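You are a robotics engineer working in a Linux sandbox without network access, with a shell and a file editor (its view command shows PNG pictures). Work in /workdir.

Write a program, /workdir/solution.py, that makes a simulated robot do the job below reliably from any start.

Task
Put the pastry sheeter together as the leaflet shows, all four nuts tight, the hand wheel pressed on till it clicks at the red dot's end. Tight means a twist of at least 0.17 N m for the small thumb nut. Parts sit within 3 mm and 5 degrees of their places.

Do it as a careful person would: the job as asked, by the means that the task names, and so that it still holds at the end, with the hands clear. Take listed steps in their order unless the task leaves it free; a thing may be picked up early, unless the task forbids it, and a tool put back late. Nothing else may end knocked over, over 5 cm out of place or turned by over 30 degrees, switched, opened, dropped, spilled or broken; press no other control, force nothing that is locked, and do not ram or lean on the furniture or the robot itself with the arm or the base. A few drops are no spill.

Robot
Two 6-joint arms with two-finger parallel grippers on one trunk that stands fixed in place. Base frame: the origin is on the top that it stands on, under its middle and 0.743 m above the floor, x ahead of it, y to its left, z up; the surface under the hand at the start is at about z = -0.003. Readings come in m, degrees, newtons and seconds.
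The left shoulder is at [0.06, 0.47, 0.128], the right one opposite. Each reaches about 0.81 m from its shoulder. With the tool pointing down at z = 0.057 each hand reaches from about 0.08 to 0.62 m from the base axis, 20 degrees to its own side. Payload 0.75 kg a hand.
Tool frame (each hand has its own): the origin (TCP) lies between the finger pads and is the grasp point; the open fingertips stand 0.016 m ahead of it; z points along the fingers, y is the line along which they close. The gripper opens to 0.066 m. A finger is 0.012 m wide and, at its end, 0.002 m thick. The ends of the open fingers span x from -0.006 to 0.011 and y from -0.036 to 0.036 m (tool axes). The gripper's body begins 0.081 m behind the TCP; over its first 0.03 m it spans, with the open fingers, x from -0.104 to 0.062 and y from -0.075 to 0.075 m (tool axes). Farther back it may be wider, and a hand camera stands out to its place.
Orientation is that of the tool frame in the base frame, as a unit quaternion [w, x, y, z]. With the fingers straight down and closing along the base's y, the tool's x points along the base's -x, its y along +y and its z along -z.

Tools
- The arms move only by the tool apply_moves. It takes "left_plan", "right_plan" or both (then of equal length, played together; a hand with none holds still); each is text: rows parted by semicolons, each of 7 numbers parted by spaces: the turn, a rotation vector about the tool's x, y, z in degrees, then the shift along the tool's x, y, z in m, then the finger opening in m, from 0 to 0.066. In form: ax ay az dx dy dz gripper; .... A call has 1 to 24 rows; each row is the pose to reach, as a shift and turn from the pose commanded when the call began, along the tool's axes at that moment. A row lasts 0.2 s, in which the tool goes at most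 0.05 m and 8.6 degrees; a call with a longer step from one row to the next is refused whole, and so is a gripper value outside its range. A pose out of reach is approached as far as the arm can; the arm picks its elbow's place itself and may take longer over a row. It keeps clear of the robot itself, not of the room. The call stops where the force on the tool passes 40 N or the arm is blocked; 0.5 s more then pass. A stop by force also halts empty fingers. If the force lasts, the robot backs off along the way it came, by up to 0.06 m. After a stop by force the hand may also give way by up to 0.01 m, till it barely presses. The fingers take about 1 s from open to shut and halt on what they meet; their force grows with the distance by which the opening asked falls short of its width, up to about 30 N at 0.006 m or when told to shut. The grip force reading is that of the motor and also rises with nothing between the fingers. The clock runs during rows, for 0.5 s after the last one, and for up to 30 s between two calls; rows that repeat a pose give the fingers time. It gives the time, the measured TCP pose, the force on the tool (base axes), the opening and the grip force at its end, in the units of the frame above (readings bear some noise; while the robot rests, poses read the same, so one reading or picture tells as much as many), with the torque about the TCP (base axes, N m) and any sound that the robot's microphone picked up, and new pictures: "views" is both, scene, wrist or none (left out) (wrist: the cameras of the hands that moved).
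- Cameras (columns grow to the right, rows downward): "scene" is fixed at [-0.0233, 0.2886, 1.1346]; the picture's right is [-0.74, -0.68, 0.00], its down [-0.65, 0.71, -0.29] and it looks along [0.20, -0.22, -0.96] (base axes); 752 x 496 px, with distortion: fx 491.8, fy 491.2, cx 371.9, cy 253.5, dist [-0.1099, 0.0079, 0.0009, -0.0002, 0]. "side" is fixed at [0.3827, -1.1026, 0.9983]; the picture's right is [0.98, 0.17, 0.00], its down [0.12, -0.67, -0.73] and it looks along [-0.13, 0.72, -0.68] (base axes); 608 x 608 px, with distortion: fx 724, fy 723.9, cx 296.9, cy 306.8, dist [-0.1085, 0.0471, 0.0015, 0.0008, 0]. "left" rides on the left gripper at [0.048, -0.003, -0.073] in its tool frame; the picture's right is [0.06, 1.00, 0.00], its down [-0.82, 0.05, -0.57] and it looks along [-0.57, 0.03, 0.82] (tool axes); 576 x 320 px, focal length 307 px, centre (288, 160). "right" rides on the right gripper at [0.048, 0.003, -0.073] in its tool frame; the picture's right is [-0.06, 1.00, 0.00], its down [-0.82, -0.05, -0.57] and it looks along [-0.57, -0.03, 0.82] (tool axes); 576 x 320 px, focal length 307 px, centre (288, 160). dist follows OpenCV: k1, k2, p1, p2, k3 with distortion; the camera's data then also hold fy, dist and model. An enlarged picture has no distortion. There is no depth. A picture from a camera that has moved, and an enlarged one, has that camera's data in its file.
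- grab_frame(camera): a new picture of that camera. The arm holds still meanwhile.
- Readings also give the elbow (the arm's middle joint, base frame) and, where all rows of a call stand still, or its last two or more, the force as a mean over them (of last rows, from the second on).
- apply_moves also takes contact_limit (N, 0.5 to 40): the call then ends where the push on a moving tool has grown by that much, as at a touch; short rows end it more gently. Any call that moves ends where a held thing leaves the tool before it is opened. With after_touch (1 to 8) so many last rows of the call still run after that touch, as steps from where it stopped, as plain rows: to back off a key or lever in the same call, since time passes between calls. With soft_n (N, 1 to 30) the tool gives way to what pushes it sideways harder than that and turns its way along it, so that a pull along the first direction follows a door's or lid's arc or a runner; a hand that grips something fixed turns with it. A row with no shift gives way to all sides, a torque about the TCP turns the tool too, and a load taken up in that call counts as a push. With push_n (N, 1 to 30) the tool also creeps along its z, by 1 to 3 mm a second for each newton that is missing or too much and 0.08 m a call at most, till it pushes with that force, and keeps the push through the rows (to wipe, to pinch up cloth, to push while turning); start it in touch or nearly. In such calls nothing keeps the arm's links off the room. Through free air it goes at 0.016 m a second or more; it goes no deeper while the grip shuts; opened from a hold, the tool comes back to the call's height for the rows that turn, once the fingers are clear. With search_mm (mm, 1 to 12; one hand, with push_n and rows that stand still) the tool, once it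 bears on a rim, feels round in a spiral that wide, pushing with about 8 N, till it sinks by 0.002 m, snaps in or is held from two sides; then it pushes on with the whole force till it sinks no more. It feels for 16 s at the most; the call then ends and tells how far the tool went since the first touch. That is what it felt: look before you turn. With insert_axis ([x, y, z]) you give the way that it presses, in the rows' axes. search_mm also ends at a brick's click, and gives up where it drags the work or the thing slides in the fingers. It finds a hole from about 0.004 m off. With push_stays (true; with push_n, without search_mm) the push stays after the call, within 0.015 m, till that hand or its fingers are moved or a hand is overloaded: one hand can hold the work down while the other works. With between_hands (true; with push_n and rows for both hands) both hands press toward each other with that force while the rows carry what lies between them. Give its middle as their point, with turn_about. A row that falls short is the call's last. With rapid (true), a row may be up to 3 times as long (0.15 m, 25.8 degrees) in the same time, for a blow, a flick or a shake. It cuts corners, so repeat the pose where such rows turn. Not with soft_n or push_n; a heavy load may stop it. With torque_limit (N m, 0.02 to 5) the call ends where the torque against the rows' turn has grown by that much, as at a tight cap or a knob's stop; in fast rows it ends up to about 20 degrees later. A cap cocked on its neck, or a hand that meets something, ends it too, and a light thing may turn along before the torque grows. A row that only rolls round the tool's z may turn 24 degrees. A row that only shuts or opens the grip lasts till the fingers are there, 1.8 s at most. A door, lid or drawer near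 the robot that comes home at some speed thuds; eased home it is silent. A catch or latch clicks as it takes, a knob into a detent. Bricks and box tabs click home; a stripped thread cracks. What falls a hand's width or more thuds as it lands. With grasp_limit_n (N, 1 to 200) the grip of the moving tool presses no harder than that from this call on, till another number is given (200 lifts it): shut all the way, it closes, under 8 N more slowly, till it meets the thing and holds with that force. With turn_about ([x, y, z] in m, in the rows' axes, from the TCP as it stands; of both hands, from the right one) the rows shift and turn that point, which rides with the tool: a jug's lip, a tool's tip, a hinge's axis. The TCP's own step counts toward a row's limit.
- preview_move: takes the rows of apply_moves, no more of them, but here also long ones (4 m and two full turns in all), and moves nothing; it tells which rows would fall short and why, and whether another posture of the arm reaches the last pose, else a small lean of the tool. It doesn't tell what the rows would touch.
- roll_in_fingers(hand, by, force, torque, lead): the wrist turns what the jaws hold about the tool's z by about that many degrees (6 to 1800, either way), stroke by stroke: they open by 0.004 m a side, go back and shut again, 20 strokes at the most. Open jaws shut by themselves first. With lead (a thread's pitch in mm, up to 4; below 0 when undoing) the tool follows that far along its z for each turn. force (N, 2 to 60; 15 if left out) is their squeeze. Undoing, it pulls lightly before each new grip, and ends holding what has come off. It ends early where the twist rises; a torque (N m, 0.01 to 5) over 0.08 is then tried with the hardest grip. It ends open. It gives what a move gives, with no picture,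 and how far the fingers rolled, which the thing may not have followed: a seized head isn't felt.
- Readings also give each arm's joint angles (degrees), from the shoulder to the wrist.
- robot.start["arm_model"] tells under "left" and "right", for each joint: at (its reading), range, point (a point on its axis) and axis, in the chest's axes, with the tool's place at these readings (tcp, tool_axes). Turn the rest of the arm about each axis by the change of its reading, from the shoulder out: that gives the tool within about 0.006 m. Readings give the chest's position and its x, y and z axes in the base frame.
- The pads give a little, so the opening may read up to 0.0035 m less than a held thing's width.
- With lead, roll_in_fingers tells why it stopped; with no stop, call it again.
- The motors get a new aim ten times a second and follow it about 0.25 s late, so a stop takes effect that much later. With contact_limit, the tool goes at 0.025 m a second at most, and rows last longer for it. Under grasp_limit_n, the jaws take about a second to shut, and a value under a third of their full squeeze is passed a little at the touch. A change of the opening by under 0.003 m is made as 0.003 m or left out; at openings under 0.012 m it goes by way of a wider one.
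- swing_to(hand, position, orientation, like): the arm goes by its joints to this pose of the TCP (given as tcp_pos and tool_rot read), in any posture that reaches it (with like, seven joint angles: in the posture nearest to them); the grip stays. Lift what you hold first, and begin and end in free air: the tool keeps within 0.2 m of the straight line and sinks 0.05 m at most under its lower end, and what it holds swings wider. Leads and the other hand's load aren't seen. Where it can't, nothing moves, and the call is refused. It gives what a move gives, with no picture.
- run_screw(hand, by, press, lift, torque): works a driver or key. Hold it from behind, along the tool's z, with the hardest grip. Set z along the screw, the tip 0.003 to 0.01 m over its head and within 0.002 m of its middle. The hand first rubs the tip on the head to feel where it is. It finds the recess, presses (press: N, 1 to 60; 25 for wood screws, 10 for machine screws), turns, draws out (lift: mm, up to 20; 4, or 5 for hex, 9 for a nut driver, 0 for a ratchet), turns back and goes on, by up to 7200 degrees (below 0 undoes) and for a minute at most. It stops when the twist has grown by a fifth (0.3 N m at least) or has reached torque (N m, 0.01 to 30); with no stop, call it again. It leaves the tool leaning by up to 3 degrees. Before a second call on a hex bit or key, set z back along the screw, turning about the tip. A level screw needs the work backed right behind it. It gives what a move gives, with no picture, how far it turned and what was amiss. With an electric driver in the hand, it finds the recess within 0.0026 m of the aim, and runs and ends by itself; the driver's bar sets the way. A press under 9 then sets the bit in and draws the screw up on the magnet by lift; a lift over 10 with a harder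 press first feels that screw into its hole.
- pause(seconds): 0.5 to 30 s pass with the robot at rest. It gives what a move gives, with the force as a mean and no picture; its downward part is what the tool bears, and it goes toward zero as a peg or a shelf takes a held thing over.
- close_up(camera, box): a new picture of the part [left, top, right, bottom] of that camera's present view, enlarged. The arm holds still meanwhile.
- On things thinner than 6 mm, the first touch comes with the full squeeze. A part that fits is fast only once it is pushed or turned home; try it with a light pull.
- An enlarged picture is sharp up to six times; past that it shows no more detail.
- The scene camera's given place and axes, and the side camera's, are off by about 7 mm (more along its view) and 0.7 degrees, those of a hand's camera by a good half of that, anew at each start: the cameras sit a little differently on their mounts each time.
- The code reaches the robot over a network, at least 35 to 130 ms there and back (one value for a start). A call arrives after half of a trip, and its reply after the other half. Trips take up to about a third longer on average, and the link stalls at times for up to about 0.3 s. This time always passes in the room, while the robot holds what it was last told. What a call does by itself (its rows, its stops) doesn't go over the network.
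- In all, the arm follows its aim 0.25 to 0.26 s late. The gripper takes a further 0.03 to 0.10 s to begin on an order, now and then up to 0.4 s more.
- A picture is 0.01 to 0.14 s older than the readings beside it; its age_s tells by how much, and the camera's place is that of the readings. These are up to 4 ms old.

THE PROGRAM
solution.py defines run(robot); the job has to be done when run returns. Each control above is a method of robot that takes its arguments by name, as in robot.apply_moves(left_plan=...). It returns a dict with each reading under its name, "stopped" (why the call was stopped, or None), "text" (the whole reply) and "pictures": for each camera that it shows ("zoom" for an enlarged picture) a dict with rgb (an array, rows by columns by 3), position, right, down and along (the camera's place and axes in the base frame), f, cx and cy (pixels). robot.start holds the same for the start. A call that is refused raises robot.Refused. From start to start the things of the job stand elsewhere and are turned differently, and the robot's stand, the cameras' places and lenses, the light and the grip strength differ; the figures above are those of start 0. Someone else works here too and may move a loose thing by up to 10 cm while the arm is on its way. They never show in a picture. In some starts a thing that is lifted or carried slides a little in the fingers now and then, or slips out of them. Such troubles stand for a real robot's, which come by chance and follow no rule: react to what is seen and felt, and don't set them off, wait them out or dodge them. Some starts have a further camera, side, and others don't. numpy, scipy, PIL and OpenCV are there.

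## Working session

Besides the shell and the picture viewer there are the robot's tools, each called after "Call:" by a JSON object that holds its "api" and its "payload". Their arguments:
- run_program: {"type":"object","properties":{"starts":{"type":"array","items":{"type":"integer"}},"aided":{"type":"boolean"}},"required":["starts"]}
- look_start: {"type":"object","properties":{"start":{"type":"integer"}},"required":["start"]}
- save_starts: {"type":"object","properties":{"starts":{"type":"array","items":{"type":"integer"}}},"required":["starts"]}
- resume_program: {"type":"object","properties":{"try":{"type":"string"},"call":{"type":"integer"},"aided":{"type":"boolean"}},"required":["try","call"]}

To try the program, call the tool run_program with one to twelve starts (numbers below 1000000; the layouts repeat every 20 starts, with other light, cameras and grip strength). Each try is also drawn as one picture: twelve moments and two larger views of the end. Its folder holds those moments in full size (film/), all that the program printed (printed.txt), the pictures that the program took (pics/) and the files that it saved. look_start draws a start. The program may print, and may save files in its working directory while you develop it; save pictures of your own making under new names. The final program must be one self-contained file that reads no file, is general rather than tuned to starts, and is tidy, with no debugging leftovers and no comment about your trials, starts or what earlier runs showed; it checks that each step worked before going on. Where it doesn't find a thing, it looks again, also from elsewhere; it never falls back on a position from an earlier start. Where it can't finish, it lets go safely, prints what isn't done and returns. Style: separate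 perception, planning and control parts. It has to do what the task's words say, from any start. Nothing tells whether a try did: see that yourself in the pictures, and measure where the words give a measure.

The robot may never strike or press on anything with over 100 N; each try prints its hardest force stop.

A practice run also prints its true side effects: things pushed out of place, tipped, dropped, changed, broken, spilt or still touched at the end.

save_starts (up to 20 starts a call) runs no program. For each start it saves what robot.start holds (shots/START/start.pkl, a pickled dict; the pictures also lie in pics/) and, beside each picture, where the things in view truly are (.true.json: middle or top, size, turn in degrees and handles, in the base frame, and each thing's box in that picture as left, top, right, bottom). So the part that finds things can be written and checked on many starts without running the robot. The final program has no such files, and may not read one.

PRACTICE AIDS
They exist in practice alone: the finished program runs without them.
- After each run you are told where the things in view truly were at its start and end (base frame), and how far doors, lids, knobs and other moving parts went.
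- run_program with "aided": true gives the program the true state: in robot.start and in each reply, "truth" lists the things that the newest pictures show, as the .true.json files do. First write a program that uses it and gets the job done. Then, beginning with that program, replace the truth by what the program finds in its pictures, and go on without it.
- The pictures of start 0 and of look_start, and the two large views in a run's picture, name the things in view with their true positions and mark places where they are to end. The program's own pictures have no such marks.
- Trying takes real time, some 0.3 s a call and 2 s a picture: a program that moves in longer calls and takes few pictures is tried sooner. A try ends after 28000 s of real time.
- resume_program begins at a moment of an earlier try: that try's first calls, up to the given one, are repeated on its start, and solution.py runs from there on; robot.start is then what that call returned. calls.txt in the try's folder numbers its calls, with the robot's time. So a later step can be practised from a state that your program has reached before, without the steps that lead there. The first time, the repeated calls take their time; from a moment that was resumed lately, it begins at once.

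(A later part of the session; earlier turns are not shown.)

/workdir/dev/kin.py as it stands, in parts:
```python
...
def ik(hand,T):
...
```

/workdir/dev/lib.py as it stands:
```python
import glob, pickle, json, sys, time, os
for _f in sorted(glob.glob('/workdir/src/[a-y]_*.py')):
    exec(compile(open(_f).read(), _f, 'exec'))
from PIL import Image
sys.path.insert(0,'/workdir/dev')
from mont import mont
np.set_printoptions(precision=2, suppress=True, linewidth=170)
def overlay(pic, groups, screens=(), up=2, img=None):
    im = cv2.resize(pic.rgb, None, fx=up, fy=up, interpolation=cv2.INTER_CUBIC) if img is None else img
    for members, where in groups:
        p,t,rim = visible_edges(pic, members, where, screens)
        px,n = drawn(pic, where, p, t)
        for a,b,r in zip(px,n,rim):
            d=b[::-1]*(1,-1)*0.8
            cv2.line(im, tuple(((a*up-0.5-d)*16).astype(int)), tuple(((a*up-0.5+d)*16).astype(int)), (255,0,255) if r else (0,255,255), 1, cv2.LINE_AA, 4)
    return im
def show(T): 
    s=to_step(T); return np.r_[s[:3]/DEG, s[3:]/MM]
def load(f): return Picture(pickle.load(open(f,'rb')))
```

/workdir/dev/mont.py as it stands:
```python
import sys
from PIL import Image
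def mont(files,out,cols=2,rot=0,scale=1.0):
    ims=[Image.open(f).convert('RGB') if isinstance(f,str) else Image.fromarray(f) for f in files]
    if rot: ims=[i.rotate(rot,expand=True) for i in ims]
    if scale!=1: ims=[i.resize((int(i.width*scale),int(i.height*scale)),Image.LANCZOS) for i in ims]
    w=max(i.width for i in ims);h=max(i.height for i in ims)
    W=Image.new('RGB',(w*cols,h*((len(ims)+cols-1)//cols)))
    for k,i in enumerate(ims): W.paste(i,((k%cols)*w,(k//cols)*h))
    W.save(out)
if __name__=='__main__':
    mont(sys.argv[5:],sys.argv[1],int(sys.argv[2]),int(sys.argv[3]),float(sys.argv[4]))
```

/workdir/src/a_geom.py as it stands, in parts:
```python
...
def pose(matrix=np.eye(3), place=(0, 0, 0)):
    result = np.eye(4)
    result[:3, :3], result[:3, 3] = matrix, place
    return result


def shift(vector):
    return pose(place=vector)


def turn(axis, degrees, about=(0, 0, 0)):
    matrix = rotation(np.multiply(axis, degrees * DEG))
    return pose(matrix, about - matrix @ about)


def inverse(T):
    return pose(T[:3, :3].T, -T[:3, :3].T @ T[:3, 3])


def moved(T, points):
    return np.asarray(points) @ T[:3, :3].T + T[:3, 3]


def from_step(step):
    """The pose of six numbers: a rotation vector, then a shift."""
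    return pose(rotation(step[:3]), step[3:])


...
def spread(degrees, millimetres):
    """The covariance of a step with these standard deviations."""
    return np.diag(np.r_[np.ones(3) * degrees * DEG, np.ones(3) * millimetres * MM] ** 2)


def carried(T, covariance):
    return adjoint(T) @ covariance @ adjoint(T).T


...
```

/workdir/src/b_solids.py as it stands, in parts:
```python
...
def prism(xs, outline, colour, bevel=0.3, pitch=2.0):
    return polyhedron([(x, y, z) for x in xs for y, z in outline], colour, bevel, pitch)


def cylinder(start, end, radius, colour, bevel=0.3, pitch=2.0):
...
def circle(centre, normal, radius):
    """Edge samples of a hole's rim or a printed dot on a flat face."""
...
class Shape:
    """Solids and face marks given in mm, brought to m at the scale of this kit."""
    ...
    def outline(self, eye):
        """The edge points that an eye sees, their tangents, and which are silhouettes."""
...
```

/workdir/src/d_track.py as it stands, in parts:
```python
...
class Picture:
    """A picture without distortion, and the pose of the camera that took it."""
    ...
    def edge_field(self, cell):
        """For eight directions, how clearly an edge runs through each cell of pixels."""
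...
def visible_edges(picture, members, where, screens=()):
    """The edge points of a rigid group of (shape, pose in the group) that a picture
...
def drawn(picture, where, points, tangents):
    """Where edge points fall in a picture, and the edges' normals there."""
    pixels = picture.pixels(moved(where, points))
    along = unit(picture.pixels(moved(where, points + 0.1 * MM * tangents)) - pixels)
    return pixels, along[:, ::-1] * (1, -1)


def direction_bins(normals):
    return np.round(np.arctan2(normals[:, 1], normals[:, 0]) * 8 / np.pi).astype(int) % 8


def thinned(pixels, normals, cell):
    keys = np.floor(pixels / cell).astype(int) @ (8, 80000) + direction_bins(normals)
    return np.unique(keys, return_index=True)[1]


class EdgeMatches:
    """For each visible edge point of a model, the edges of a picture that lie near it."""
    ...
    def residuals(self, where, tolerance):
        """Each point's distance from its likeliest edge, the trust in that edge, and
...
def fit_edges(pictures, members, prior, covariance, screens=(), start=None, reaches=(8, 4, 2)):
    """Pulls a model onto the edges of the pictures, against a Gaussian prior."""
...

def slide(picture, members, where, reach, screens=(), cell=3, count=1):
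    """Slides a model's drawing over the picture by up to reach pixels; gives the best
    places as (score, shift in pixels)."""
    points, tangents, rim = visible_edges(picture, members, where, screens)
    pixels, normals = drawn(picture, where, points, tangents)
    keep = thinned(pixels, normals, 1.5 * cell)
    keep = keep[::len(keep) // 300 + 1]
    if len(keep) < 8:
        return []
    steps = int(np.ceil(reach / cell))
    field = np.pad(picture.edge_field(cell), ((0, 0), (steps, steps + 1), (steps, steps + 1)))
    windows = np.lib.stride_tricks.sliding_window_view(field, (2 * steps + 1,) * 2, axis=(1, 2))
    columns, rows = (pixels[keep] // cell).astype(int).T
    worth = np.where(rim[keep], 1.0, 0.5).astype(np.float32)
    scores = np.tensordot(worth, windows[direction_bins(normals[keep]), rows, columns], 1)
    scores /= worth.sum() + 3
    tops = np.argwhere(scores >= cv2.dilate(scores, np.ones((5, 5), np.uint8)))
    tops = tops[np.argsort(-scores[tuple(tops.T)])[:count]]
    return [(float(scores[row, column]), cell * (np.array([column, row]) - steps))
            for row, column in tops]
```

Call:
{"api": "run_program", "payload": {"starts": [0,3,10], "aided": true}}

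```text
start 0: the program ran to its end; ended at 109 s after 151 calls; force stops 0; side effects: none; picture: runs/006_start0/film.png
truly, at the start (base frame, m): sheeter frame middle [0.304, 0.019, 0.057], turned 77.0 degrees; flour pan middle [0.368, 0.251, 0.003], turned 101.0 degrees; brass bearing middle [0.403, -0.157, 0.005], turned -148.0 degrees; brass bearing middle [0.226, -0.429, 0.005], turned -28.0 degrees; blue gap block middle [0.141, -0.154, 0.015], turned 168.0 degrees; blue gap block middle [0.263, -0.53, 0.015], turned 116.0 degrees; black bearing middle [0.543, -0.331, 0.008], turned 10.0 degrees; black bearing middle [0.407, -0.314, 0.008], turned 71.0 degrees; steel drive roller middle [0.111, 0.271, 0.019], turned -34.0 degrees; white upper roller middle [0.171, 0.242, 0.019], turned 146.0 degrees; clamp bar middle [0.307, -0.167, 0.002], turned -83.0 degrees; feed board middle [0.48, 0.247, 0.02], turned 91.0 degrees; clamp bar middle [0.461, -0.159, 0.002], turned -179.0 degrees; feed board middle [0.362, 0.475, 0.02], turned -165.0 degrees; finger guard middle [0.141, -0.023, 0.019], turned -101.0 degrees; small thumb nut middle [0.335, -0.232, 0.004], turned -125.0 degrees
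truly, at the end (base frame, m): sheeter frame middle [0.304, 0.019, 0.057], turned 77.0 degrees; flour pan middle [0.368, 0.251, 0.003], turned 101.0 degrees; brass bearing middle [0.403, -0.157, 0.005], turned -148.0 degrees; brass bearing middle [0.226, -0.429, 0.005], turned -28.0 degrees; blue gap block middle [0.141, -0.154, 0.015], turned 168.0 degrees; blue gap block middle [0.263, -0.53, 0.015], turned 116.0 degrees; black bearing middle [0.543, -0.331, 0.008], turned 10.0 degrees; black bearing middle [0.407, -0.314, 0.008], turned 71.0 degrees; steel drive roller middle [0.111, 0.271, 0.019], turned -34.0 degrees; white upper roller middle [0.171, 0.242, 0.019], turned 146.0 degrees; clamp bar middle [0.307, -0.167, 0.002], turned -83.0 degrees; feed board middle [0.48, 0.247, 0.02], turned 91.0 degrees; clamp bar middle [0.461, -0.159, 0.002], turned -179.0 degrees; feed board middle [0.362, 0.475, 0.02], turned -165.0 degrees; finger guard middle [0.141, -0.023, 0.019], turned -101.0 degrees; small thumb nut middle [0.335, -0.232, 0.004], turned -125.0 degrees

start 3: the program crashed; ended at 81 s after 113 calls; force stops 0; side effects: none; picture: runs/006_start3/film.png
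truly, at the start (base frame, m): sheeter frame middle [0.384, 0.044, 0.063], turned 167.0 degrees; flour pan middle [0.469, 0.452, 0.0], turned 83.0 degrees; brass bearing middle [0.32, -0.214, 0.003], turned 20.0 degrees; brass bearing middle [0.316, -0.275, 0.003], turned -168.0 degrees; blue gap block middle [0.501, -0.42, 0.014], turned -37.0 degrees; blue gap block middle [0.273, -0.465, 0.014], turned 132.0 degrees; black bearing middle [0.592, -0.341, 0.006], turned 112.0 degrees; black bearing middle [0.118, -0.096, 0.006], turned -169.0 degrees; steel drive roller middle [0.222, 0.355, 0.019], turned 160.0 degrees; white upper roller middle [0.295, 0.339, 0.019], turned 160.0 degrees; clamp bar middle [0.361, -0.144, -0.001], turned 104.0 degrees; feed board middle [0.472, 0.244, 0.02], turned -128.0 degrees; clamp bar middle [0.46, -0.22, -0.001], turned -49.0 degrees; feed board middle [0.6, 0.452, 0.02], turned -140.0 degrees; finger guard middle [0.198, 0.088, 0.019], turned -109.0 degrees; small thumb nut middle [0.37, -0.232, 0.002], turned 96.0 degrees
truly, at the end (base frame, m): sheeter frame middle [0.384, 0.044, 0.063], turned 167.0 degrees; flour pan middle [0.469, 0.452, 0.0], turned 83.0 degrees; brass bearing middle [0.32, -0.214, 0.003], turned 20.0 degrees; brass bearing middle [0.316, -0.275, 0.003], turned -168.0 degrees; blue gap block middle [0.501, -0.42, 0.014], turned -37.0 degrees; blue gap block middle [0.273, -0.465, 0.014], turned 132.0 degrees; black bearing middle [0.592, -0.341, 0.006], turned 112.0 degrees; black bearing middle [0.118, -0.096, 0.006], turned -169.0 degrees; steel drive roller middle [0.222, 0.355, 0.019], turned 160.0 degrees; white upper roller middle [0.295, 0.339, 0.019], turned 160.0 degrees; clamp bar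 middle [0.361, -0.144, -0.001], turned 104.0 degrees; feed board middle [0.472, 0.244, 0.02], turned -128.0 degrees; clamp bar middle [0.46, -0.22, -0.001], turned -49.0 degrees; feed board middle [0.6, 0.452, 0.02], turned -140.0 degrees; finger guard middle [0.198, 0.088, 0.019], turned -109.0 degrees; small thumb nut middle [0.37, -0.232, 0.002], turned 96.0 degrees
Traceback (most recent call last):
  File "solution.py", line 89, in run
    E.rows(h,[U],views='wrist')
    ~~~~~~^^^^^^^^^^^^^^^^^^^^^
  File "solution.py", line 58, in rows
    s.last=s.r.apply_moves(**{h+'_plan':'; '.join(out)},**k); return s.last
           ~~~~~~~~~~~~~~~^^^^^^^^^^^^^^^^^^^^^^^^^^^^^^^^^^
  File "solution.py", line 38, in call
    r=getattr(s.r,n)(**k); pickle.dump((n,k,r,s.tag),s.f); s.f.flush(); return r
Refused: row 1 steps farther than a row can; nothing moved

start 10: the program ran to its end; ended at 102 s after 144 calls; force stops 0; side effects: none; picture: runs/006_start10/film.png
truly, at the start (base frame, m): sheeter frame middle [0.331, -0.027, 0.069], turned -93.0 degrees; flour pan middle [0.538, 0.158, 0.006], turned -155.0 degrees; brass bearing middle [0.358, -0.428, 0.009], turned 16.0 degrees; brass bearing middle [0.463, 0.06, 0.009], turned -108.0 degrees; blue gap block middle [0.265, -0.259, 0.02], turned 168.0 degrees; blue gap block middle [0.445, -0.318, 0.02], turned -76.0 degrees; black bearing middle [0.135, -0.167, 0.012], turned -60.0 degrees; black bearing middle [0.502, -0.43, 0.012], turned -74.0 degrees; steel drive roller middle [0.195, 0.235, 0.025], turned 3.0 degrees; white upper roller middle [0.271, 0.25, 0.025], turned -177.0 degrees; clamp bar middle [-0.007, -0.238, 0.005], turned -82.0 degrees; feed board middle [0.641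, 0.327, 0.026], turned 79.0 degrees; clamp bar middle [0.085, -0.287, 0.005], turned -159.0 degrees; feed board middle [0.516, 0.393, 0.026], turned 115.0 degrees; finger guard middle [0.148, -0.011, 0.025], turned -74.0 degrees; small thumb nut middle [0.171, -0.35, 0.008], turned 163.0 degrees
truly, at the end (base frame, m): sheeter frame middle [0.331, -0.027, 0.069], turned -93.0 degrees; flour pan middle [0.538, 0.158, 0.006], turned -155.0 degrees; brass bearing middle [0.358, -0.428, 0.009], turned 16.0 degrees; brass bearing middle [0.463, 0.06, 0.009], turned -108.0 degrees; blue gap block middle [0.265, -0.259, 0.02], turned 168.0 degrees; blue gap block middle [0.445, -0.318, 0.02], turned -76.0 degrees; black bearing middle [0.135, -0.167, 0.012], turned -60.0 degrees; black bearing middle [0.502, -0.43, 0.012], turned -74.0 degrees; steel drive roller middle [0.195, 0.235, 0.025], turned 3.0 degrees; white upper roller middle [0.271, 0.25, 0.025], turned -177.0 degrees; clamp bar middle [-0.007, -0.238, 0.005], turned -82.0 degrees; feed board middle [0.641, 0.327, 0.026], turned 79.0 degrees; clamp bar middle [0.085, -0.287, 0.005], turned -159.0 degrees; feed board middle [0.516, 0.393, 0.026], turned 115.0 degrees; finger guard middle [0.148, -0.011, 0.025], turned -74.0 degrees; small thumb nut middle [0.171, -0.35, 0.008], turned 163.0 degrees
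```

```bash
cd /workdir; python3 - <<'EOF'
s=open('src/d_track.py').read()
i=s.index('def slide(')
s=s[:i]+'''def slide(field, cell, steps, pixels, normals, worth):
    """Slides a drawing over a padded edge field; gives the best score and its shift."""
    windows = np.lib.stride_tricks.sliding_window_view(field, (2 * steps + 1,) * 2, axis=(1, 2))
    columns, rows = np.clip(pixels // cell, 0, np.array(windows.shape[2:0:-1]) - 1).astype(int).T
    scores = np.tensordot(worth, windows[direction_bins(normals), rows, columns], 1)
    row, column = np.unravel_index(scores.argmax(), scores.shape)
    return scores[row, column] / (worth.sum() + 3), cell * (np.array([column, row]) - steps)


def guesses(picture, members, prior, covariance, screens=(), count=3, most=150):
    """Searches a picture coarsely within three standard deviations of a prior pose.

    The drawing of the model is bent in the ways that the prior allows, and each
    bent drawing is slid over the picture. Gives the best (score, pose) pairs."""
    points, tangents, rim = visible_edges(picture, members, prior, screens)
    keep = thinned(*drawn(picture, prior, points, tangents), 3)
    keep = keep[::len(keep) // 250 + 1]
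    if len(keep) < 10:
        return []
    points, tangents = points[keep], tangents[keep]
    worth = np.where(rim[keep], 1.0, 0.5).astype(np.float32)
    pixels = picture.pixels(moved(prior, points))
    root = np.linalg.cholesky(covariance)
    flow = np.stack([picture.pixels(moved(prior @ from_step(0.01 * step), points)) - pixels
                     for step in root.T], -1) / 0.01
    _, sizes, modes = np.linalg.svd((flow - flow.mean(0)).reshape(-1, 6), full_matrices=False)
    sizes = np.maximum(sizes / np.sqrt(len(points)), 1e-6)
    for cell in (2, 3, 4, 6, 8, 12):
        halves = np.minimum((2.5 * sizes / cell + 0.5).astype(int), 10)
        if np.prod(2 * halves + 1) <= most:
            break
    grid = np.array(list(itertools.product(*(range(-half, half + 1) for half in halves))))
    grid = grid * cell / sizes
    steps = int(min(3 * np.linalg.norm(flow.mean(0), 2), 150) / cell) + 1
    field = np.pad(picture.edge_field(cell), ((0, 0), (steps, steps), (steps, steps)))
    tried = []
    for amounts in grid[np.linalg.norm(grid, axis=1) < 4]:
        bent, normals = drawn(picture, prior @ from_step(root @ (amounts @ modes)), points, tangents)
        score, offset = slide(field, cell, steps, bent, normals, worth)
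        tried.append((score * (1 - 0.005 * amounts @ amounts), bent + offset))
    chosen = []
    for score, aim in sorted(tried, key=lambda entry: -entry[0]):
        if len(chosen) < count and all(np.abs(aim - other).mean() > cell for _, other in chosen):
            chosen.append((score, aim))
    flow = flow.reshape(-1, 6)
    firmness = flow.T @ flow + 4 * cell ** 2 * np.eye(6)
    results = []
    for score, aim in chosen:
        amounts = np.zeros(6)
        for _ in range(4):
            miss = aim - picture.pixels(moved(prior @ from_step(root @ amounts), points))
            amounts += np.linalg.solve(firmness, flow.T @ miss.ravel() - 4 * cell ** 2 * amounts)
        results.append((score, prior @ from_step(root @ amounts)))
    return results


def locate(pictures, members, prior, covariance, screens=(), count=3):
    """The best fit of a model near a prior pose; the first picture serves the search."""
    starts = [start for _, start in guesses(pictures[0], members, prior, covariance, screens, count)]
    fits = [fit_edges(pictures[:1], members, prior, covariance, screens, start, (6, 3))
            for start in starts or [prior]]
    best = max(fits, key=lambda fit: fit.score - 0.002 * fit.strain ** 2)
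    reaches = (3, 2) if len(pictures) == 1 else (8, 4, 2)
    return fit_edges(pictures, members, prior, covariance, screens, best.where, reaches)


'''
open('src/d_track.py','w').write(s)
EOF
cat >> dev/lib.py <<'EOF'
def readlog(run):
    out=[]
    with open(f'/workdir/runs/{run}/log.pkl','rb') as f:
        while True:
            try: out.append(pickle.load(f))
            except EOFError: break
    return out
def rtcp(r,h):
    q=r[h+'_tool_rot']; return pose(Rotation.from_quat([q[1],q[2],q[3],q[0]]).as_matrix(),r[h+'_tcp_pos'])
def truth(s): return json.load(open(f'/workdir/shots/{s%20}/pics/000_scene.true.json'))['things']
def true_frame(th):
    f=[t for t in th if 'frame' in t['name']][0]
    nom={'sheeter frame':499,'flour pan':207,'steel drive roller':288.3,'white upper roller':268.3,'feed board':226.1,'finger guard':195.2}
    k=sum(sum(t['size']) for t in th if t['name'] in nom)/sum(nom[t['name']] for t in th if t['name'] in nom)*1000
    return shift([*f['centre'][:2],f['foot_top_z'][0]])@turn(EZ,f['yaw']),k
I4=np.eye(4)
def refine_shape(make,params,views,free=None,iters=4,reach=4,cov=None,verbose=True,damp=0.5):
    """views: [picture, where, k, screens]; joint fit of shape params (mm) and per-view poses"""
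    from scipy.spatial import cKDTree
    names=free or list(params); cov=spread(5,10) if cov is None else cov
    for it in range(iters):
        H=np.eye(len(names))*damp; g=np.zeros(len(names)); cache={}; sc=[]
        for v in views:
            pic,where,k,scr=v[:4]
            if k not in cache: cache[k]=[make(k,**params)]+[make(k,**{**params,n:params[n]+0.02}) for n in names]
            shs=cache[k]; M=[(shs[0],I4)]
            f=fit_edges([pic],M,v[4] if len(v)>4 else where,cov,scr,where,reaches=(reach,2)); where=v[1]=f.where; sc.append(f.score)
            m=EdgeMatches(pic,M,where,scr,reach*2); r,w,J=m.residuals(where,max(0.7,reach/(1+it)/1.5)); w=w*np.where(m.rim,1,.5)
            eye=moved(inverse(where),pic.camera[:3,3]); P=[]
            for s in shs[1:]:
                pts=s.outline(eye)[0]; d,i=cKDTree(pts).query(m.points)
                P.append(((pts[i]-m.points)*J[:,3:]).sum(1)/0.02*(d<0.1*MM))
            P=np.array(P).T
            A=(J.T*w)@J+np.linalg.inv(cov); B=(J.T*w)@P
            H+=(P.T*w)@P-B.T@np.linalg.solve(A,B); g+=(P.T*w)@r-B.T@np.linalg.solve(A,(J.T*w)@r)
        d=np.linalg.solve(H,g)
        for n,x in zip(names,d): params[n]+=float(np.clip(x,-1.5,1.5))
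        if verbose and it in (0,iters-1): print('score %.3f'%np.mean(sc),' '.join(f'{n}={params[n]:.2f}({s:.2f})' for n,s in zip(names,np.sqrt(np.diag(np.linalg.inv(H))))))
    return params
EOF
cat > dev/t2.py <<'EOF'
exec(open('/workdir/dev/lib.py').read())
P=dict(W=80,B=12,X=85,T=6,Y0=12,Y1=39,H=111,S=26,SY=26,PX=44,PY=50,PH=24,PR=4,SR=3,SH=128.5,C=2,BV=1.5,DX=88,DY=-60,DR=7,G0=-22.5,G1=-35.5,GX=73,GZ0=68,GZ1=108,GW=3.5)
def frame(k,W,B,X,T,Y0,Y1,H,S,SY,PX,PY,PH,PR,SR,SH,C,BV,DX,DY,DR,G0,G1,GX,GZ0,GZ1,GW):
    so=[box((-105,105),(-W,W),(0,B),'g',BV,4)]
    for sx in (-1,1):
        xs=(sx*(X-T),sx*(X+T))
        so.append(box(xs,(-Y0,Y0),(B,S),'g'))
        gx=(sx*GX,sx*(X-T))
        so+=[box(gx,(G0,G0-GW),(GZ0,GZ1),'g'),box(gx,(G1,G1+GW),(GZ0,GZ1),'g')]
        for sy in (-1,1):
            so.append(prism(xs,[(sy*Y0,B),(sy*Y1,B),(sy*Y1,H),(sy*(Y0+C),H),(sy*Y0,H-C)],'g'))
            so.append(cylinder((sx*X,sy*SY,H),(sx*X,sy*SY,SH),SR,'s',.8))
            so.append(cylinder((sx*PX,sy*PY,B),(sx*PX,sy*PY,PH),PR,'s'))
    return Shape(so,[circle(np.array([DX,DY,B+.5]),EZ,DR)],k)
if __name__=='__main__':
  views=[];rec=[]
  for run in ('006_start0','006_start3','006_start10'):
    L=readlog(run); W,k=true_frame(L[0][2]['truth']); sh=frame(k,**P); M=[(sh,I4)]; print(run,k)
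    for n,kw,r,tag in L[1:]:
        if 'left_tcp_pos' in r: last=r
        if not tag or not r.get('pictures'): continue
        h=tag[1]; p=Picture(list(r['pictures'].values())[0]); T=rtcp(last,h)
        if tag[0]=='zoom': f=fit_edges([p],M,f.where,spread(1,2))
        else: f=locate([p],M,W,carried(inverse(W)@T,spread(3,6)))
        if tag[0]!='step' and f.score>0.3: views.append([p,f.where,k,()])
        err=inverse(T)@W@inverse(f.where)@T
        rec.append((run,tag,last,p.told,f.where,f.score))
        if tag[0]=='view' and run=='006_start0': print(h,np.round(last[h+'_joint angles']),'%.2f'%f.score,f.count,show(err),show(inverse(T)@p.told)[3:])
  refine_shape(frame,P,views[::2],iters=5,reach=3)
  pickle.dump((P,rec),open('dev/t2.pkl','wb'))
  mont([overlay(v[0],[([(frame(v[2],**P),I4)],v[1])],up=1.5) for v in views[1::len(views)//6][:6]],'dev/m.png',2)
EOF
time python3 dev/t2.py
```

```text
006_start0 0.9366492146596859
left [ 53.  32.   0.  51.   4.  99. -89.] 0.47 832 [ 2.04 -1.54  4.65 10.81 -4.61 -5.08] [ 46.85  -2.03 -74.74]
left [ 35.  19.   0.  76.  26.  85. -92.] 0.52 852 [ 1.92 -1.5   4.43  7.43 -1.28 -8.66] [ 46.3   -2.53 -74.43]
left [ 53.  19.   0.  67.   5.  93. -55.] 0.53 719 [ 2.65  0.09  4.6  11.3   0.09 -5.74] [ 46.97  -2.28 -75.07]
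left [ 60.  31.   0.  42.  -3. 113. -31.] 0.50 720 [ 2.35  1.1   5.09 12.7   3.51 -4.19] [ 46.61  -2.07 -74.98]
left [ 61.  30.   0.  58.  -1.  98. -11.] 0.37 777 [ 0.91  3.59  3.9   6.52  1.05 -7.22] [ 46.7   -2.35 -74.64]
left [ 68.  -6.   0. 104.  -6.  64.  15.] 0.48 908 [ 0.65  2.72  3.69  9.56  8.35 -2.91] [ 46.88  -2.1  -74.69]
left [ 72.   6.   0.  92. -11.  70.  38.] 0.46 860 [-0.49  3.01  3.85  6.27  9.84 -3.06] [ 46.28  -2.04 -74.71]
left [ 82.   9.   0.  89. -21.  75.  67.] 0.36 883 [ -2.34   2.13   3.87   9.15   6.54 -10.17] [ 46.36  -2.16 -74.9 ]
left [71. 26.  0. 59. -5. 94. 69.] 0.43 919 [-1.77  2.37  4.46 -0.23  8.58 -3.29] [ 46.6   -2.16 -74.85]
left [ 63.  39.   0.  29.   8. 113.  82.] 0.41 806 [-2.37  1.87  5.06 -3.11  6.63 -6.48] [ 46.77  -2.11 -74.69]
left [ 69.  35.   0.  45.  -2. 102.  85.] 0.43 903 [-2.47  2.04  4.79 -3.24  6.36 -4.43] [ 46.35  -2.03 -74.57]
left [69. 28.  0. 54. -2. 99. 62.] 0.42 917 [-1.5   2.52  4.57  0.77  8.37 -3.98] [ 46.53  -1.63 -74.76]
left [72. 12.  0. 76. -7. 87. 44.] 0.48 866 [-0.64  2.85  4.29  4.82  9.54 -3.37] [ 47.07  -1.44 -74.89]
left [67.  4.  0. 92. -5. 72. 16.] 0.48 918 [ 0.78  2.77  3.98  8.55  8.63 -3.07] [ 46.62  -1.78 -74.8 ]
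left [ 60.  13.   0.  79.   1.  83. -15.] 0.51 862 [ 2.08  1.87  4.22 11.02  5.27 -4.28] [ 46.19  -2.18 -75.02]
left [ 60.  29.   0.  54.  -2. 101. -37.] 0.37 642 [ 2.23  1.68  3.62  7.25 -2.16 -2.27] [ 46.61  -1.91 -75.  ]
left [ 37.  16.   0.  80.  23.  83. -86.] 0.50 784 [ 2.09 -1.22  4.43  8.03 -0.79 -8.3 ] [ 46.61  -2.29 -74.45]
left [ 40.  34.   0.  46.  19. 104. -98.] 0.50 881 [ 1.93 -1.71  4.88  9.41 -3.29 -8.52] [ 46.61  -1.89 -74.98]
right [ 50.  39.   0.  43.  15. 100. -91.] 0.30 882 [-2.27 -1.12  2.06 -0.36 -2.03 -7.88] [ 47.91   2.17 -72.15]
right [ 60.  41.   0.  34.  -0. 107. -67.] 0.47 744 [-1.3  -0.8   2.95  3.75  6.61 -9.02] [ 48.33   1.84 -72.59]
right [ 54.  23.   0.  70.  10.  82. -55.] 0.49 816 [-1.53 -0.64  3.19  3.62  3.83 -9.97] [ 48.15   2.28 -72.23]
right [ 59.  23.   0.  66.   3.  87. -31.] 0.49 702 [-2.01  0.25  3.06  4.78  2.65 -9.28] [ 48.21   1.92 -72.76]
right [ 60.  -1.   0.  96.   3.  67. -13.] 0.51 734 [ -2.     1.04   4.11   4.61   0.58 -10.98] [ 48.1    2.07 -72.3 ]
right [ 70.  -0.   0. 100.  -9.  59.  19.] 0.48 863 [-1.13  1.9   4.17  4.51 -1.41 -9.52] [ 48.22   2.13 -71.89]
right [73. 14.  0. 72. -7. 87. 36.] 0.48 868 [-1.04  2.38  3.32  3.55 -2.3  -8.9 ] [ 47.68   2.17 -72.24]
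right [ 76.  23.   0.  63. -10.  90.  56.] 0.45 814 [-0.35  2.65  3.23  2.1  -3.37 -8.21] [ 47.63   2.58 -72.5 ]
right [ 69.  45.   0.  22.  -1. 114.  67.] 0.29 892 [-0.74  1.98  3.22  1.48 -3.74 -7.41] [ 47.88   2.05 -72.45]
right [ 72.  46.   0.  27.  -7. 107.  86.] 0.24 986 [-1.44  0.96  5.77  2.96 -2.55  0.01] [ 47.99   2.19 -71.56]
right [ 77.  30.   0.  59. -15.  88.  71.] 0.29 1012 [-0.38  1.63  2.72  1.02 -7.73  0.41] [ 47.98   1.94 -72.24]
right [ 79.  14.   0.  82. -16.  74.  53.] 0.49 942 [-0.29  2.55  3.79  2.65 -3.3  -7.39] [ 48.17   1.92 -72.2 ]
right [68. 14.  0. 73. -4. 85. 16.] 0.51 828 [-1.61  1.83  3.4   4.41 -0.86 -8.59] [ 48.15   2.39 -72.64]
right [ 63.  30.   0.  56.   0.  94. -12.] 0.46 658 [-2.05  0.96  3.18  5.34  1.3  -9.31] [ 48.09   1.94 -72.2 ]
right [ 62.  41.   0.  30.  -2. 114. -36.] 0.45 619 [-1.95  0.11  2.42  5.85  2.68 -8.82] [ 48.2    1.91 -72.13]
right [ 40.  20.   0.  72.  23.  84. -81.] 0.50 931 [ -1.01  -1.24   3.07   1.94   3.51 -12.59] [ 48.13   2.2  -71.96]
right [ 53.  40.   0.  38.  10. 102. -88.] 0.45 864 [ -0.89  -1.42   2.85   3.12   5.73 -10.65] [ 48.19   2.1  -72.29]
006_start3 1.080104712041885
006_start10 1.0821989528795812
score 0.455 W=79.93(0.03) B=12.14(0.21) X=85.19(0.03) T=5.99(0.01) Y0=12.44(0.01) Y1=39.01(0.02) H=110.88(0.21) S=27.50(0.21) SY=26.00(0.02) PX=44.75(0.03) PY=49.47(0.03) PH=23.99(0.21) PR=3.81(0.02) SR=2.84(0.01) SH=128.04(0.22) C=1.93(0.04) BV=1.93(0.10) DX=88.23(0.09) DY=-60.16(0.08) DR=7.24(0.05) G0=-23.03(0.03) G1=-35.62(0.03) GX=73.10(0.03) GZ0=68.61(0.23) GZ1=108.63(0.22) GW=3.16(0.03)
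score 0.551 W=79.93(0.03) B=11.44(0.23) X=85.09(0.03) T=6.00(0.01) Y0=12.54(0.01) Y1=39.02(0.02) H=109.71(0.23) S=27.46(0.23) SY=26.00(0.02) PX=45.02(0.03) PY=49.02(0.03) PH=23.43(0.23) PR=3.90(0.01) SR=2.89(0.01) SH=126.20(0.24) C=2.26(0.04) BV=2.78(0.10) DX=88.07(0.09) DY=-60.05(0.08) DR=7.23(0.06) G0=-24.02(0.03) G1=-35.28(0.04) GX=72.62(0.04) GZ0=67.45(0.27) GZ1=107.89(0.24) GW=2.14(0.04)
real	1m32.008s
user	1m27.323s
sys	0m4.476s
```

View /workdir/dev/m.png

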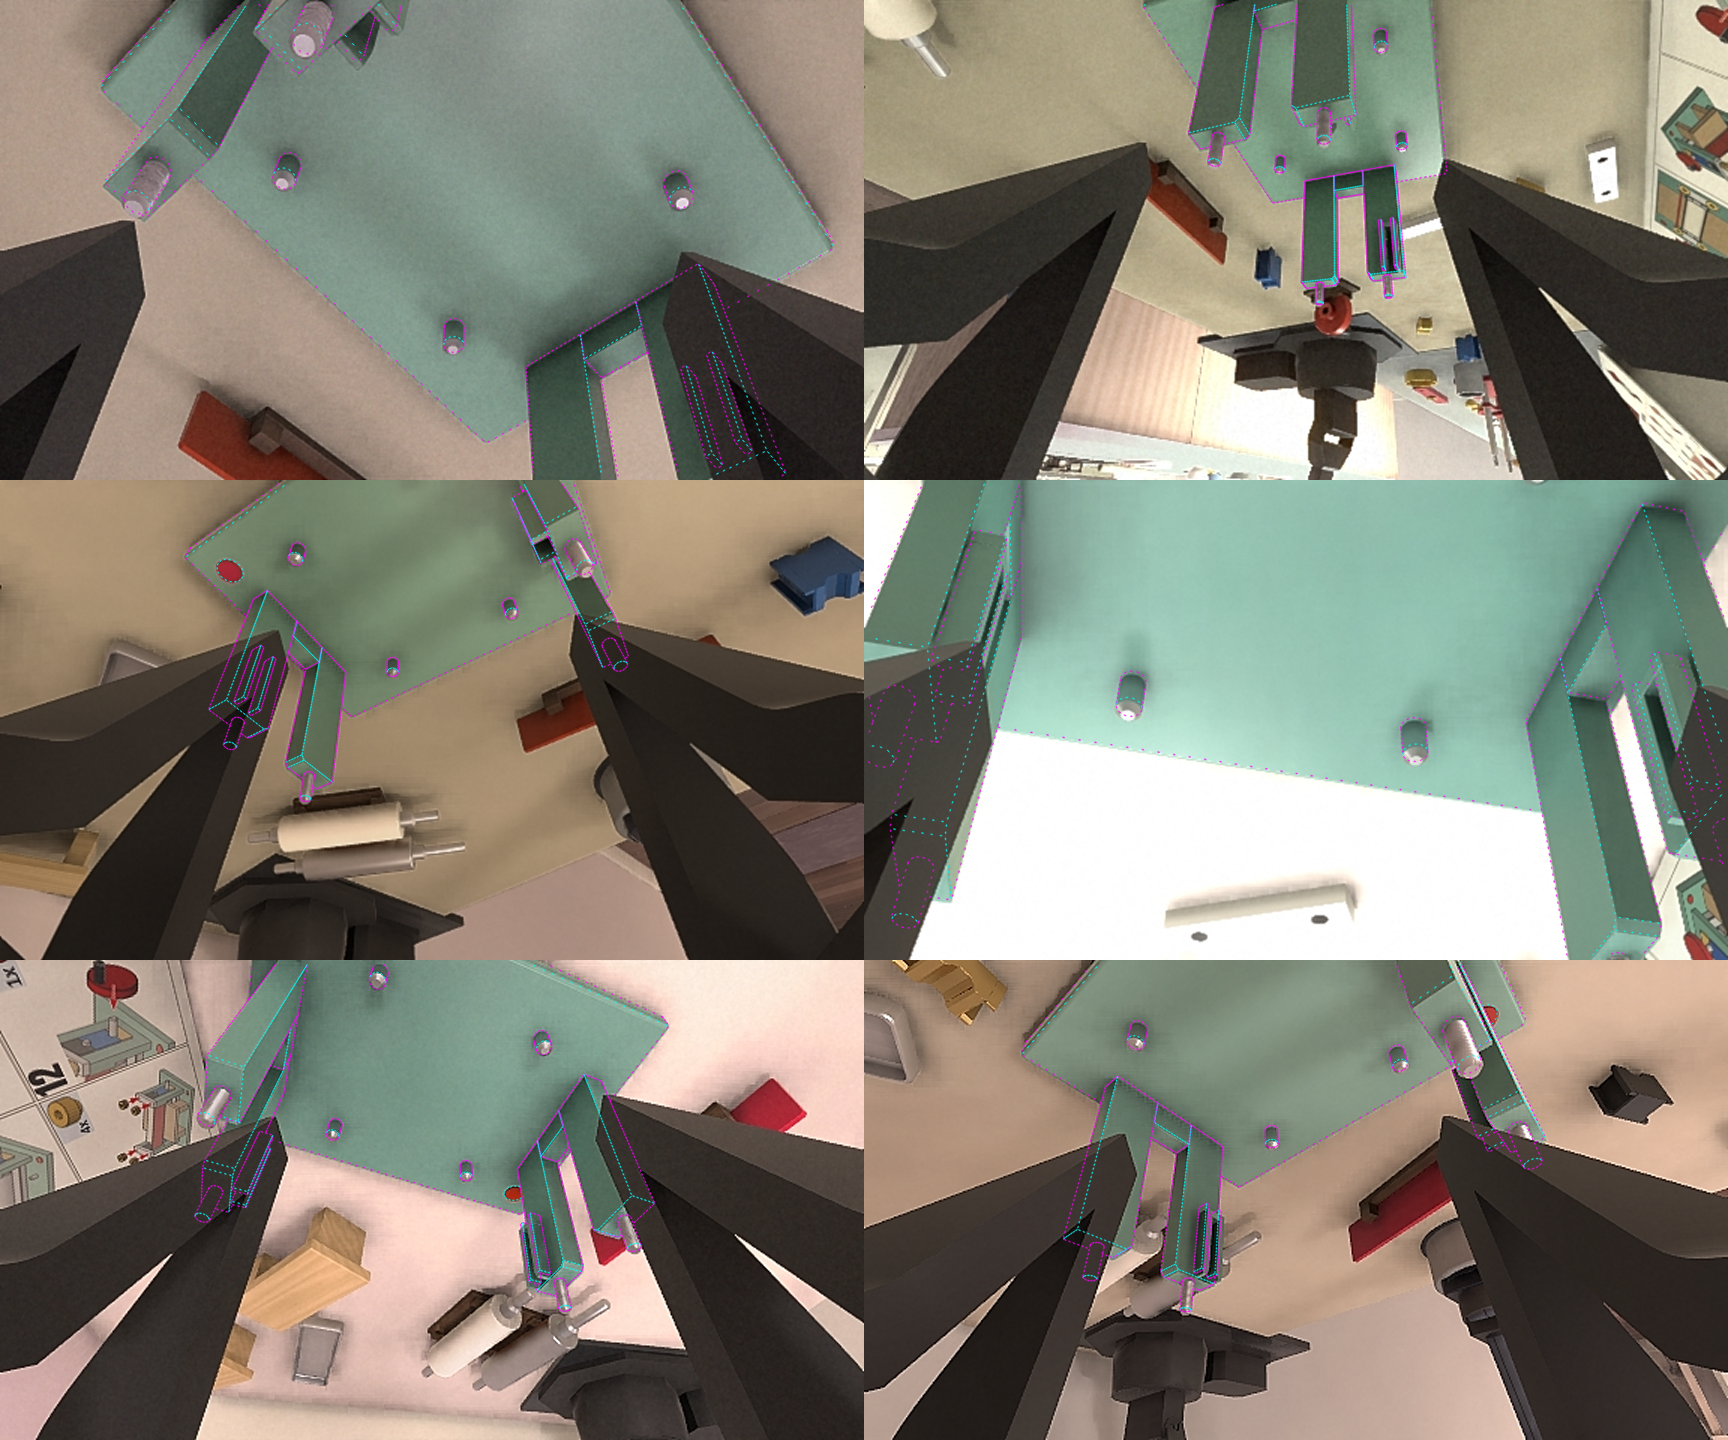

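```bash
cd /workdir; cat > dev/t3.py <<'EOF'
exec(open('/workdir/dev/lib.py').read())
import kin
from scipy.optimize import least_squares
P,rec=pickle.load(open('dev/t2.pkl','rb'))
def chain(h,q):
    s=1 if h=='right' else -1
    T=shift([0.06,-0.47*s,0.128])@turn(EZ,s*q[0]); F=[T]
    T=T@turn(EY,q[1]); F.append(T)
    T=T@shift([0.05955,0,0.3])@turn(EY,q[2]); F.append(T)
    T=T@shift([0,0,0.2])@turn(EZ,s*q[3]); F.append(T)
    T=T@shift([0,0,0.1])@turn(EY,q[4]); F.append(T)
    T=T@shift([0,0,0.1998])@turn(EZ,s*q[5]); F.append(T)
    return F
def grav(h,q):
    F=chain(h,q); s=1 if h=='right' else -1
    ms=[0,0.8,0.32,0.41,0.12,0.8]; cs=[(0,0,0),(0.02,0,0.2),(0,0,0.1),(0,0,0.05),(0,0,0.05),(0.01,0,-0.1)]
    ax=[s*EZ,EY,EY,s*EZ,EY,s*EZ]
    return np.array([sum(np.cross(moved(F[j],cs[j])-F[i][:3,3],[0,0,-9.81*ms[j]])@(F[i][:3,:3]@ax[i]) for j in range(i,6)) for i in range(6)])
def qof(h,r):
    q0=np.array(r[h+'_joint angles']); qs=kin.ik(h,rtcp(r,h)) or [q0]
    return np.delete(min(qs,key=lambda q:np.abs(q-q0).sum()),2)
if __name__=='__main__':
 for run in ('006_start0','006_start3','006_start10'):
  W,k=true_frame(truth(int(run.split('start')[1])))
  for h in HANDS:
    R=[x for x in rec if x[0]==run and x[1][1]==h and x[1][0]=='view' and x[5]>0.4]
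    qs=[qof(h,x[2]) for x in R]; X0=inverse(rtcp(R[0][2],h))@R[0][3]
    obs=[inverse(x[3])@x[4] for x in R]; gs=[grav(h,q) for q in qs]
    def res(p,mode,raw=False):
        out=[]
        for q,o,g in zip(qs,obs,gs):
            T=chain(h,q+p[:6]+(p[18:24]*g if mode else 0))[-1]
            Tm=W@from_step(p[12:18]*np.r_[[DEG]*3,[MM]*3])@inverse(o)@inverse(X0@from_step(p[6:12]*np.r_[[DEG]*3,[MM]*3]))
            out.append(show(inverse(T)@Tm))
        if raw: return np.array(out)
        return np.r_[(np.array(out)/[.2,.2,.2,1,1,1]).ravel(),p/np.r_[[3]*6,[.4]*3,[4]*3,.01,.01,.3,.3,.3,.3,[1]*6]]
    for mode in (0,1):
        s=least_squares(res,np.zeros(24),args=(mode,),loss='soft_l1')
        print(run,h,len(R),'rms',res(s.x,mode,True).std(0),'off',s.x[:6],'X',s.x[6:12],'c',s.x[18:])
  if run=='006_start0':
   for h in HANDS[1:]:
    R=[x for x in rec if x[0]==run and x[1][1]==h and x[1][0]=='step']
    X0=inverse(rtcp(R[0][2],h))@R[0][3]; T0=None
    for x in R:
        Tm=W@inverse(x[4])@x[3]@inverse(X0); T=rtcp(x[2],h); U=x[1][2]; Tc=x[3]@inverse(X0)
        if T0 is None: T0,Tm0,U0=T,Tm,U
        print(x[1][3:],(U-U0)[:3,3]/MM,(T-U0)[:3,3]/MM,(Tc-T0)[:3,3]/MM,(Tm-Tm0)[:3,3]/MM,show(inverse(Tm0)@Tm)[:3],x[2][h+'_ft_force'])
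EOF
python3 dev/t3.py
```

```text
006_start0 left 15 rms [0.09 0.09 0.08 0.51 0.71 0.6 ] off [-1.38  0.39 -0.44  1.54  2.44 -4.74] X [ 0.18  0.12  0.15 -0.66  0.28 -6.  ] c [0. 0. 0. 0. 0. 0.]
006_start0 left 15 rms [0.11 0.08 0.08 0.48 0.68 0.44] off [-1.38  0.51 -1.76  1.54  2.5  -4.73] X [ 0.17  0.11  0.15 -0.7   0.15 -5.85] c [ 0.   -0.01  0.31 -0.01  0.18  0.  ]
006_start0 right 13 rms [0.14 0.06 0.17 0.39 0.42 0.62] off [-0.97 -0.3   0.02  1.97  1.05  2.64] X [ 0.54  0.04  0.05  2.75  3.79 -5.86] c [0. 0. 0. 0. 0. 0.]
006_start0 right 13 rms [0.14 0.06 0.17 0.38 0.45 0.39] off [-0.98 -0.68 -0.42  1.97  1.14  2.64] X [ 0.53  0.04  0.04  2.86  3.42 -5.4 ] c [-0.    0.05  0.09  0.24  0.55 -0.  ]
(0, 1) [0. 0. 0.] [  1.75   0.21 -17.65] [ 0.  0. -0.] [0. 0. 0.] [0. 0. 0.] [2.0, 3.8, 0.5]
(0, 2) [1. 0. 0.] [  1.55  -0.29 -17.65] [-0.09 -0.36 -0.12] [-0.23 -0.49 -0.02] [ 0.04  0.11 -0.03] [0.3, 0.6, -0.7]
(0, 3) [2. 0. 0.] [  1.55  -0.29 -17.65] [-0.09 -0.37 -0.13] [-0.26 -0.46  0.06] [ 0.03  0.13 -0.01] [0.8, 0.8, -1.1]
(0, 4) [3. 0. 0.] [  0.95  -0.59 -17.45] [-0.21 -0.73  0.18] [-0.18 -0.99  0.08] [-0.    0.22 -0.06] [-2.1, -2.1, -0.8]
(0, 6) [5. 0. 0.] [  1.55   0.01 -14.75] [-0.09 -0.12  3.09] [ 1.29 -4.65  2.77] [-0.81 -0.58 -0.82] [-0.9, -1.3, -0.9]
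(0, 5) [4. 0. 0.] [  2.05   0.11 -14.75] [ 0.39 -0.04  3.07] [ 0.43 -0.17  3.11] [-0.05 -0.04  0.04] [0.6, 0.6, 1.1]
(0, 4) [3. 0. 0.] [  2.05   0.31 -14.75] [0.41 0.12 3.11] [ 0.51 -0.12  2.93] [-0.07 -0.15  0.01] [-0.2, 1.5, 0.1]
(0, 3) [2. 0. 0.] [  2.25   0.51 -14.65] [0.81 0.55 3.02] [0.7  0.36 3.01] [-0.1  -0.24  0.05] [2.0, 4.6, 0.4]
(0, 2) [1. 0. 0.] [  2.25   0.51 -15.25] [0.8  0.54 2.51] [ 1.33  6.18 -4.97] [ 1.21 -0.52 -0.45] [3.6, 5.3, 1.7]
(0, 0) [-1.  0.  0.] [  1.85   0.61 -15.45] [0.14 0.71 2.27] [-4.85  6.83  0.08] [ 1.61 -0.24  1.4 ] [2.2, 6.2, 1.3]
(1, 1) [-1.  1.  0.] [  1.75   0.61 -15.45] [0.14 0.7  2.27] [0.19 0.44 2.15] [-0.08 -0.25 -0.  ] [1.2, 2.9, 0.5]
(1, 2) [-1.  2.  0.] [  0.95   0.71 -15.55] [-0.25  1.04  2.23] [-0.41  0.53  2.14] [-0.06 -0.2  -0.01] [0.8, 0.1, 0.9]
(1, 3) [-1.  3.  0.] [  0.15   0.51 -14.95] [-1.16  0.54  2.78] [-1.34  0.19  2.65] [ 0.02 -0.01 -0.01] [-0.8, -3.7, -1.0]
(1, 4) [-1.  4.  0.] [  0.25   0.71 -14.45] [-1.13  0.73  3.24] [-1.25  0.44  3.16] [ 0.   -0.06 -0.01] [-1.5, -3.2, -2.6]
(1, 6) [-1.  6.  0.] [ -0.25   2.71 -10.15] [-1.76  2.81  7.46] [-6.38  8.65  5.41] [ 1.47 -0.5   1.18] [-2.4, -5.8, -0.4]
(1, 5) [-1.  5.  0.] [ -0.15   3.11 -10.15] [-1.6   3.23  7.46] [-5.02  8.41  6.15] [ 1.29 -0.41  0.75] [0.4, 0.2, -0.3]
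(1, 4) [-1.  4.  0.] [  0.05   3.71 -10.15] [-1.21  3.62  7.3 ] [-4.91  8.99  6.14] [ 1.33 -0.59  0.7 ] [0.3, 3.2, 1.7]
(1, 3) [-1.  3.  0.] [ -0.05   3.41 -11.35] [-1.57  3.29  6.3 ] [-1.49  2.77  5.87] [-0.18 -0.85 -0.15] [1.9, 3.8, 1.6]
(1, 2) [-1.  2.  0.] [ -0.05   3.41 -11.45] [-1.58  3.29  6.3 ] [-5.35  8.72  4.47] [ 1.3  -0.58  0.9 ] [1.9, 4.6, 1.8]
(1, 0) [-1.  0.  0.] [ -0.55   1.81 -16.95] [-2.34  1.63  0.44] [-2.08  1.24  0.28] [-0.08 -0.16 -0.12] [2.5, 6.2, 1.1]
(2, 1) [-1.  0.  1.] [ -0.65   1.51 -17.15] [-2.48  1.35  0.29] [-2.38  1.06  0.12] [ 0.   -0.05 -0.07] [1.9, 4.9, 1.1]
(2, 2) [-1.  0.  2.] [ -0.75   1.51 -17.05] [-2.48  1.34  0.28] [-2.51  1.06  0.15] [ 0.05 -0.06 -0.08] [2.1, 4.4, 1.1]
(2, 3) [-1.  0.  3.] [ -1.25   0.61 -16.95] [-2.88  0.94  0.73] [-2.66  0.38  0.66] [ 0.05  0.19 -0.07] [1.7, 4.3, 0.9]
(2, 4) [-1.  0.  4.] [ -1.95  -0.69 -16.95] [-3.37 -0.7   0.53] [-3.21 -0.79  0.65] [ 0.1   0.55 -0.04] [1.1, 0.5, -1.0]
(2, 6) [-1.  0.  6.] [ -2.15  -0.69 -14.35] [-3.57 -0.6   3.43] [-3.29 -1.02  3.3 ] [ 0.09  0.55 -0.03] [-0.6, -2.5, -1.6]
(2, 5) [-1.  0.  5.] [ -1.85  -0.19 -14.35] [-3.23 -0.45  3.52] [-3.15 -0.66  3.2 ] [ 0.06  0.34 -0.08] [0.5, 0.9, -1.1]
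(2, 4) [-1.  0.  4.] [ -1.05   0.51 -14.25] [-2.86  0.56  3.45] [-2.57  0.22  3.41] [-0.02  0.17 -0.07] [2.2, 4.0, 0.4]
(2, 3) [-1.  0.  3.] [ -1.05   0.51 -14.25] [-2.85  0.58  3.47] [-2.66  0.28  3.46] [-0.01  0.15 -0.05] [1.9, 4.7, 0.8]
(2, 2) [-1.  0.  2.] [ -0.95   1.51 -14.95] [-2.41  1.46  2.87] [-6.79  7.43  1.07] [1.63 0.05 1.14] [1.4, 5.3, 1.1]
(2, 0) [-1.  0.  0.] [ -0.95   1.31 -17.75] [-2.45  1.38  0.01] [-7.11  7.34 -2.03] [1.7  0.04 1.27] [2.7, 6.2, 1.3]
006_start3 left 17 rms [0.39 0.15 0.17 0.87 1.64 0.83] off [ 0.29 -0.59  0.58  0.2  -1.21  2.27] X [ 0.42 -0.33 -0.18 -6.18 -0.62  2.69] c [0. 0. 0. 0. 0. 0.]
006_start3 left 17 rms [0.39 0.15 0.17 0.81 1.65 0.54] off [ 0.3  -1.02  1.35  0.21 -1.19  2.35] X [ 0.42 -0.32 -0.18 -6.24 -0.82  3.  ] c [-0.    0.05 -0.18  0.34  0.45 -0.02]
006_start3 right 11 rms [0.32 0.24 0.14 0.88 1.73 0.74] off [ 0.77  0.78 -0.26 -2.52  0.3  -4.07] X [ 0.3  -0.47 -0.33  0.54  3.88  1.55] c [0. 0. 0. 0. 0. 0.]
006_start3 right 11 rms [0.33 0.23 0.14 0.84 1.75 0.66] off [ 0.78  1.04 -1.1  -2.52  0.31 -4.05] X [ 0.34 -0.46 -0.33  0.58  3.89  1.36] c [ 0.   -0.03  0.2  -0.27 -0.2   0.  ]
006_start10 left 13 rms [0.1  0.39 0.11 1.45 0.31 0.52] off [-0.03  0.03 -0.12 -0.29  0.41 -3.08] X [ 0.41 -0.13 -0.02 -1.1  -1.14  1.25] c [0. 0. 0. 0. 0. 0.]
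006_start10 left 13 rms [0.1  0.39 0.11 1.45 0.31 0.5 ] off [-0.03  0.18 -0.1  -0.29  0.4  -3.09] X [ 0.41 -0.13 -0.03 -1.09 -1.02  1.14] c [-0.   -0.02 -0.   -0.03 -0.22  0.02]
006_start10 right 12 rms [0.13 0.11 0.13 0.35 0.36 0.24] off [-1.27  0.02 -0.07  2.44  0.88  1.46] X [-0.03 -0.01 -0.    3.32 -3.09  0.62] c [0. 0. 0. 0. 0. 0.]
006_start10 right 12 rms [0.12 0.11 0.13 0.33 0.35 0.26] off [-1.27 -0.08 -0.87  2.44  0.91  1.45] X [-0.02 -0.   -0.    3.3  -3.18  0.69] c [-0.    0.01  0.19 -0.23  0.19  0.02]
```

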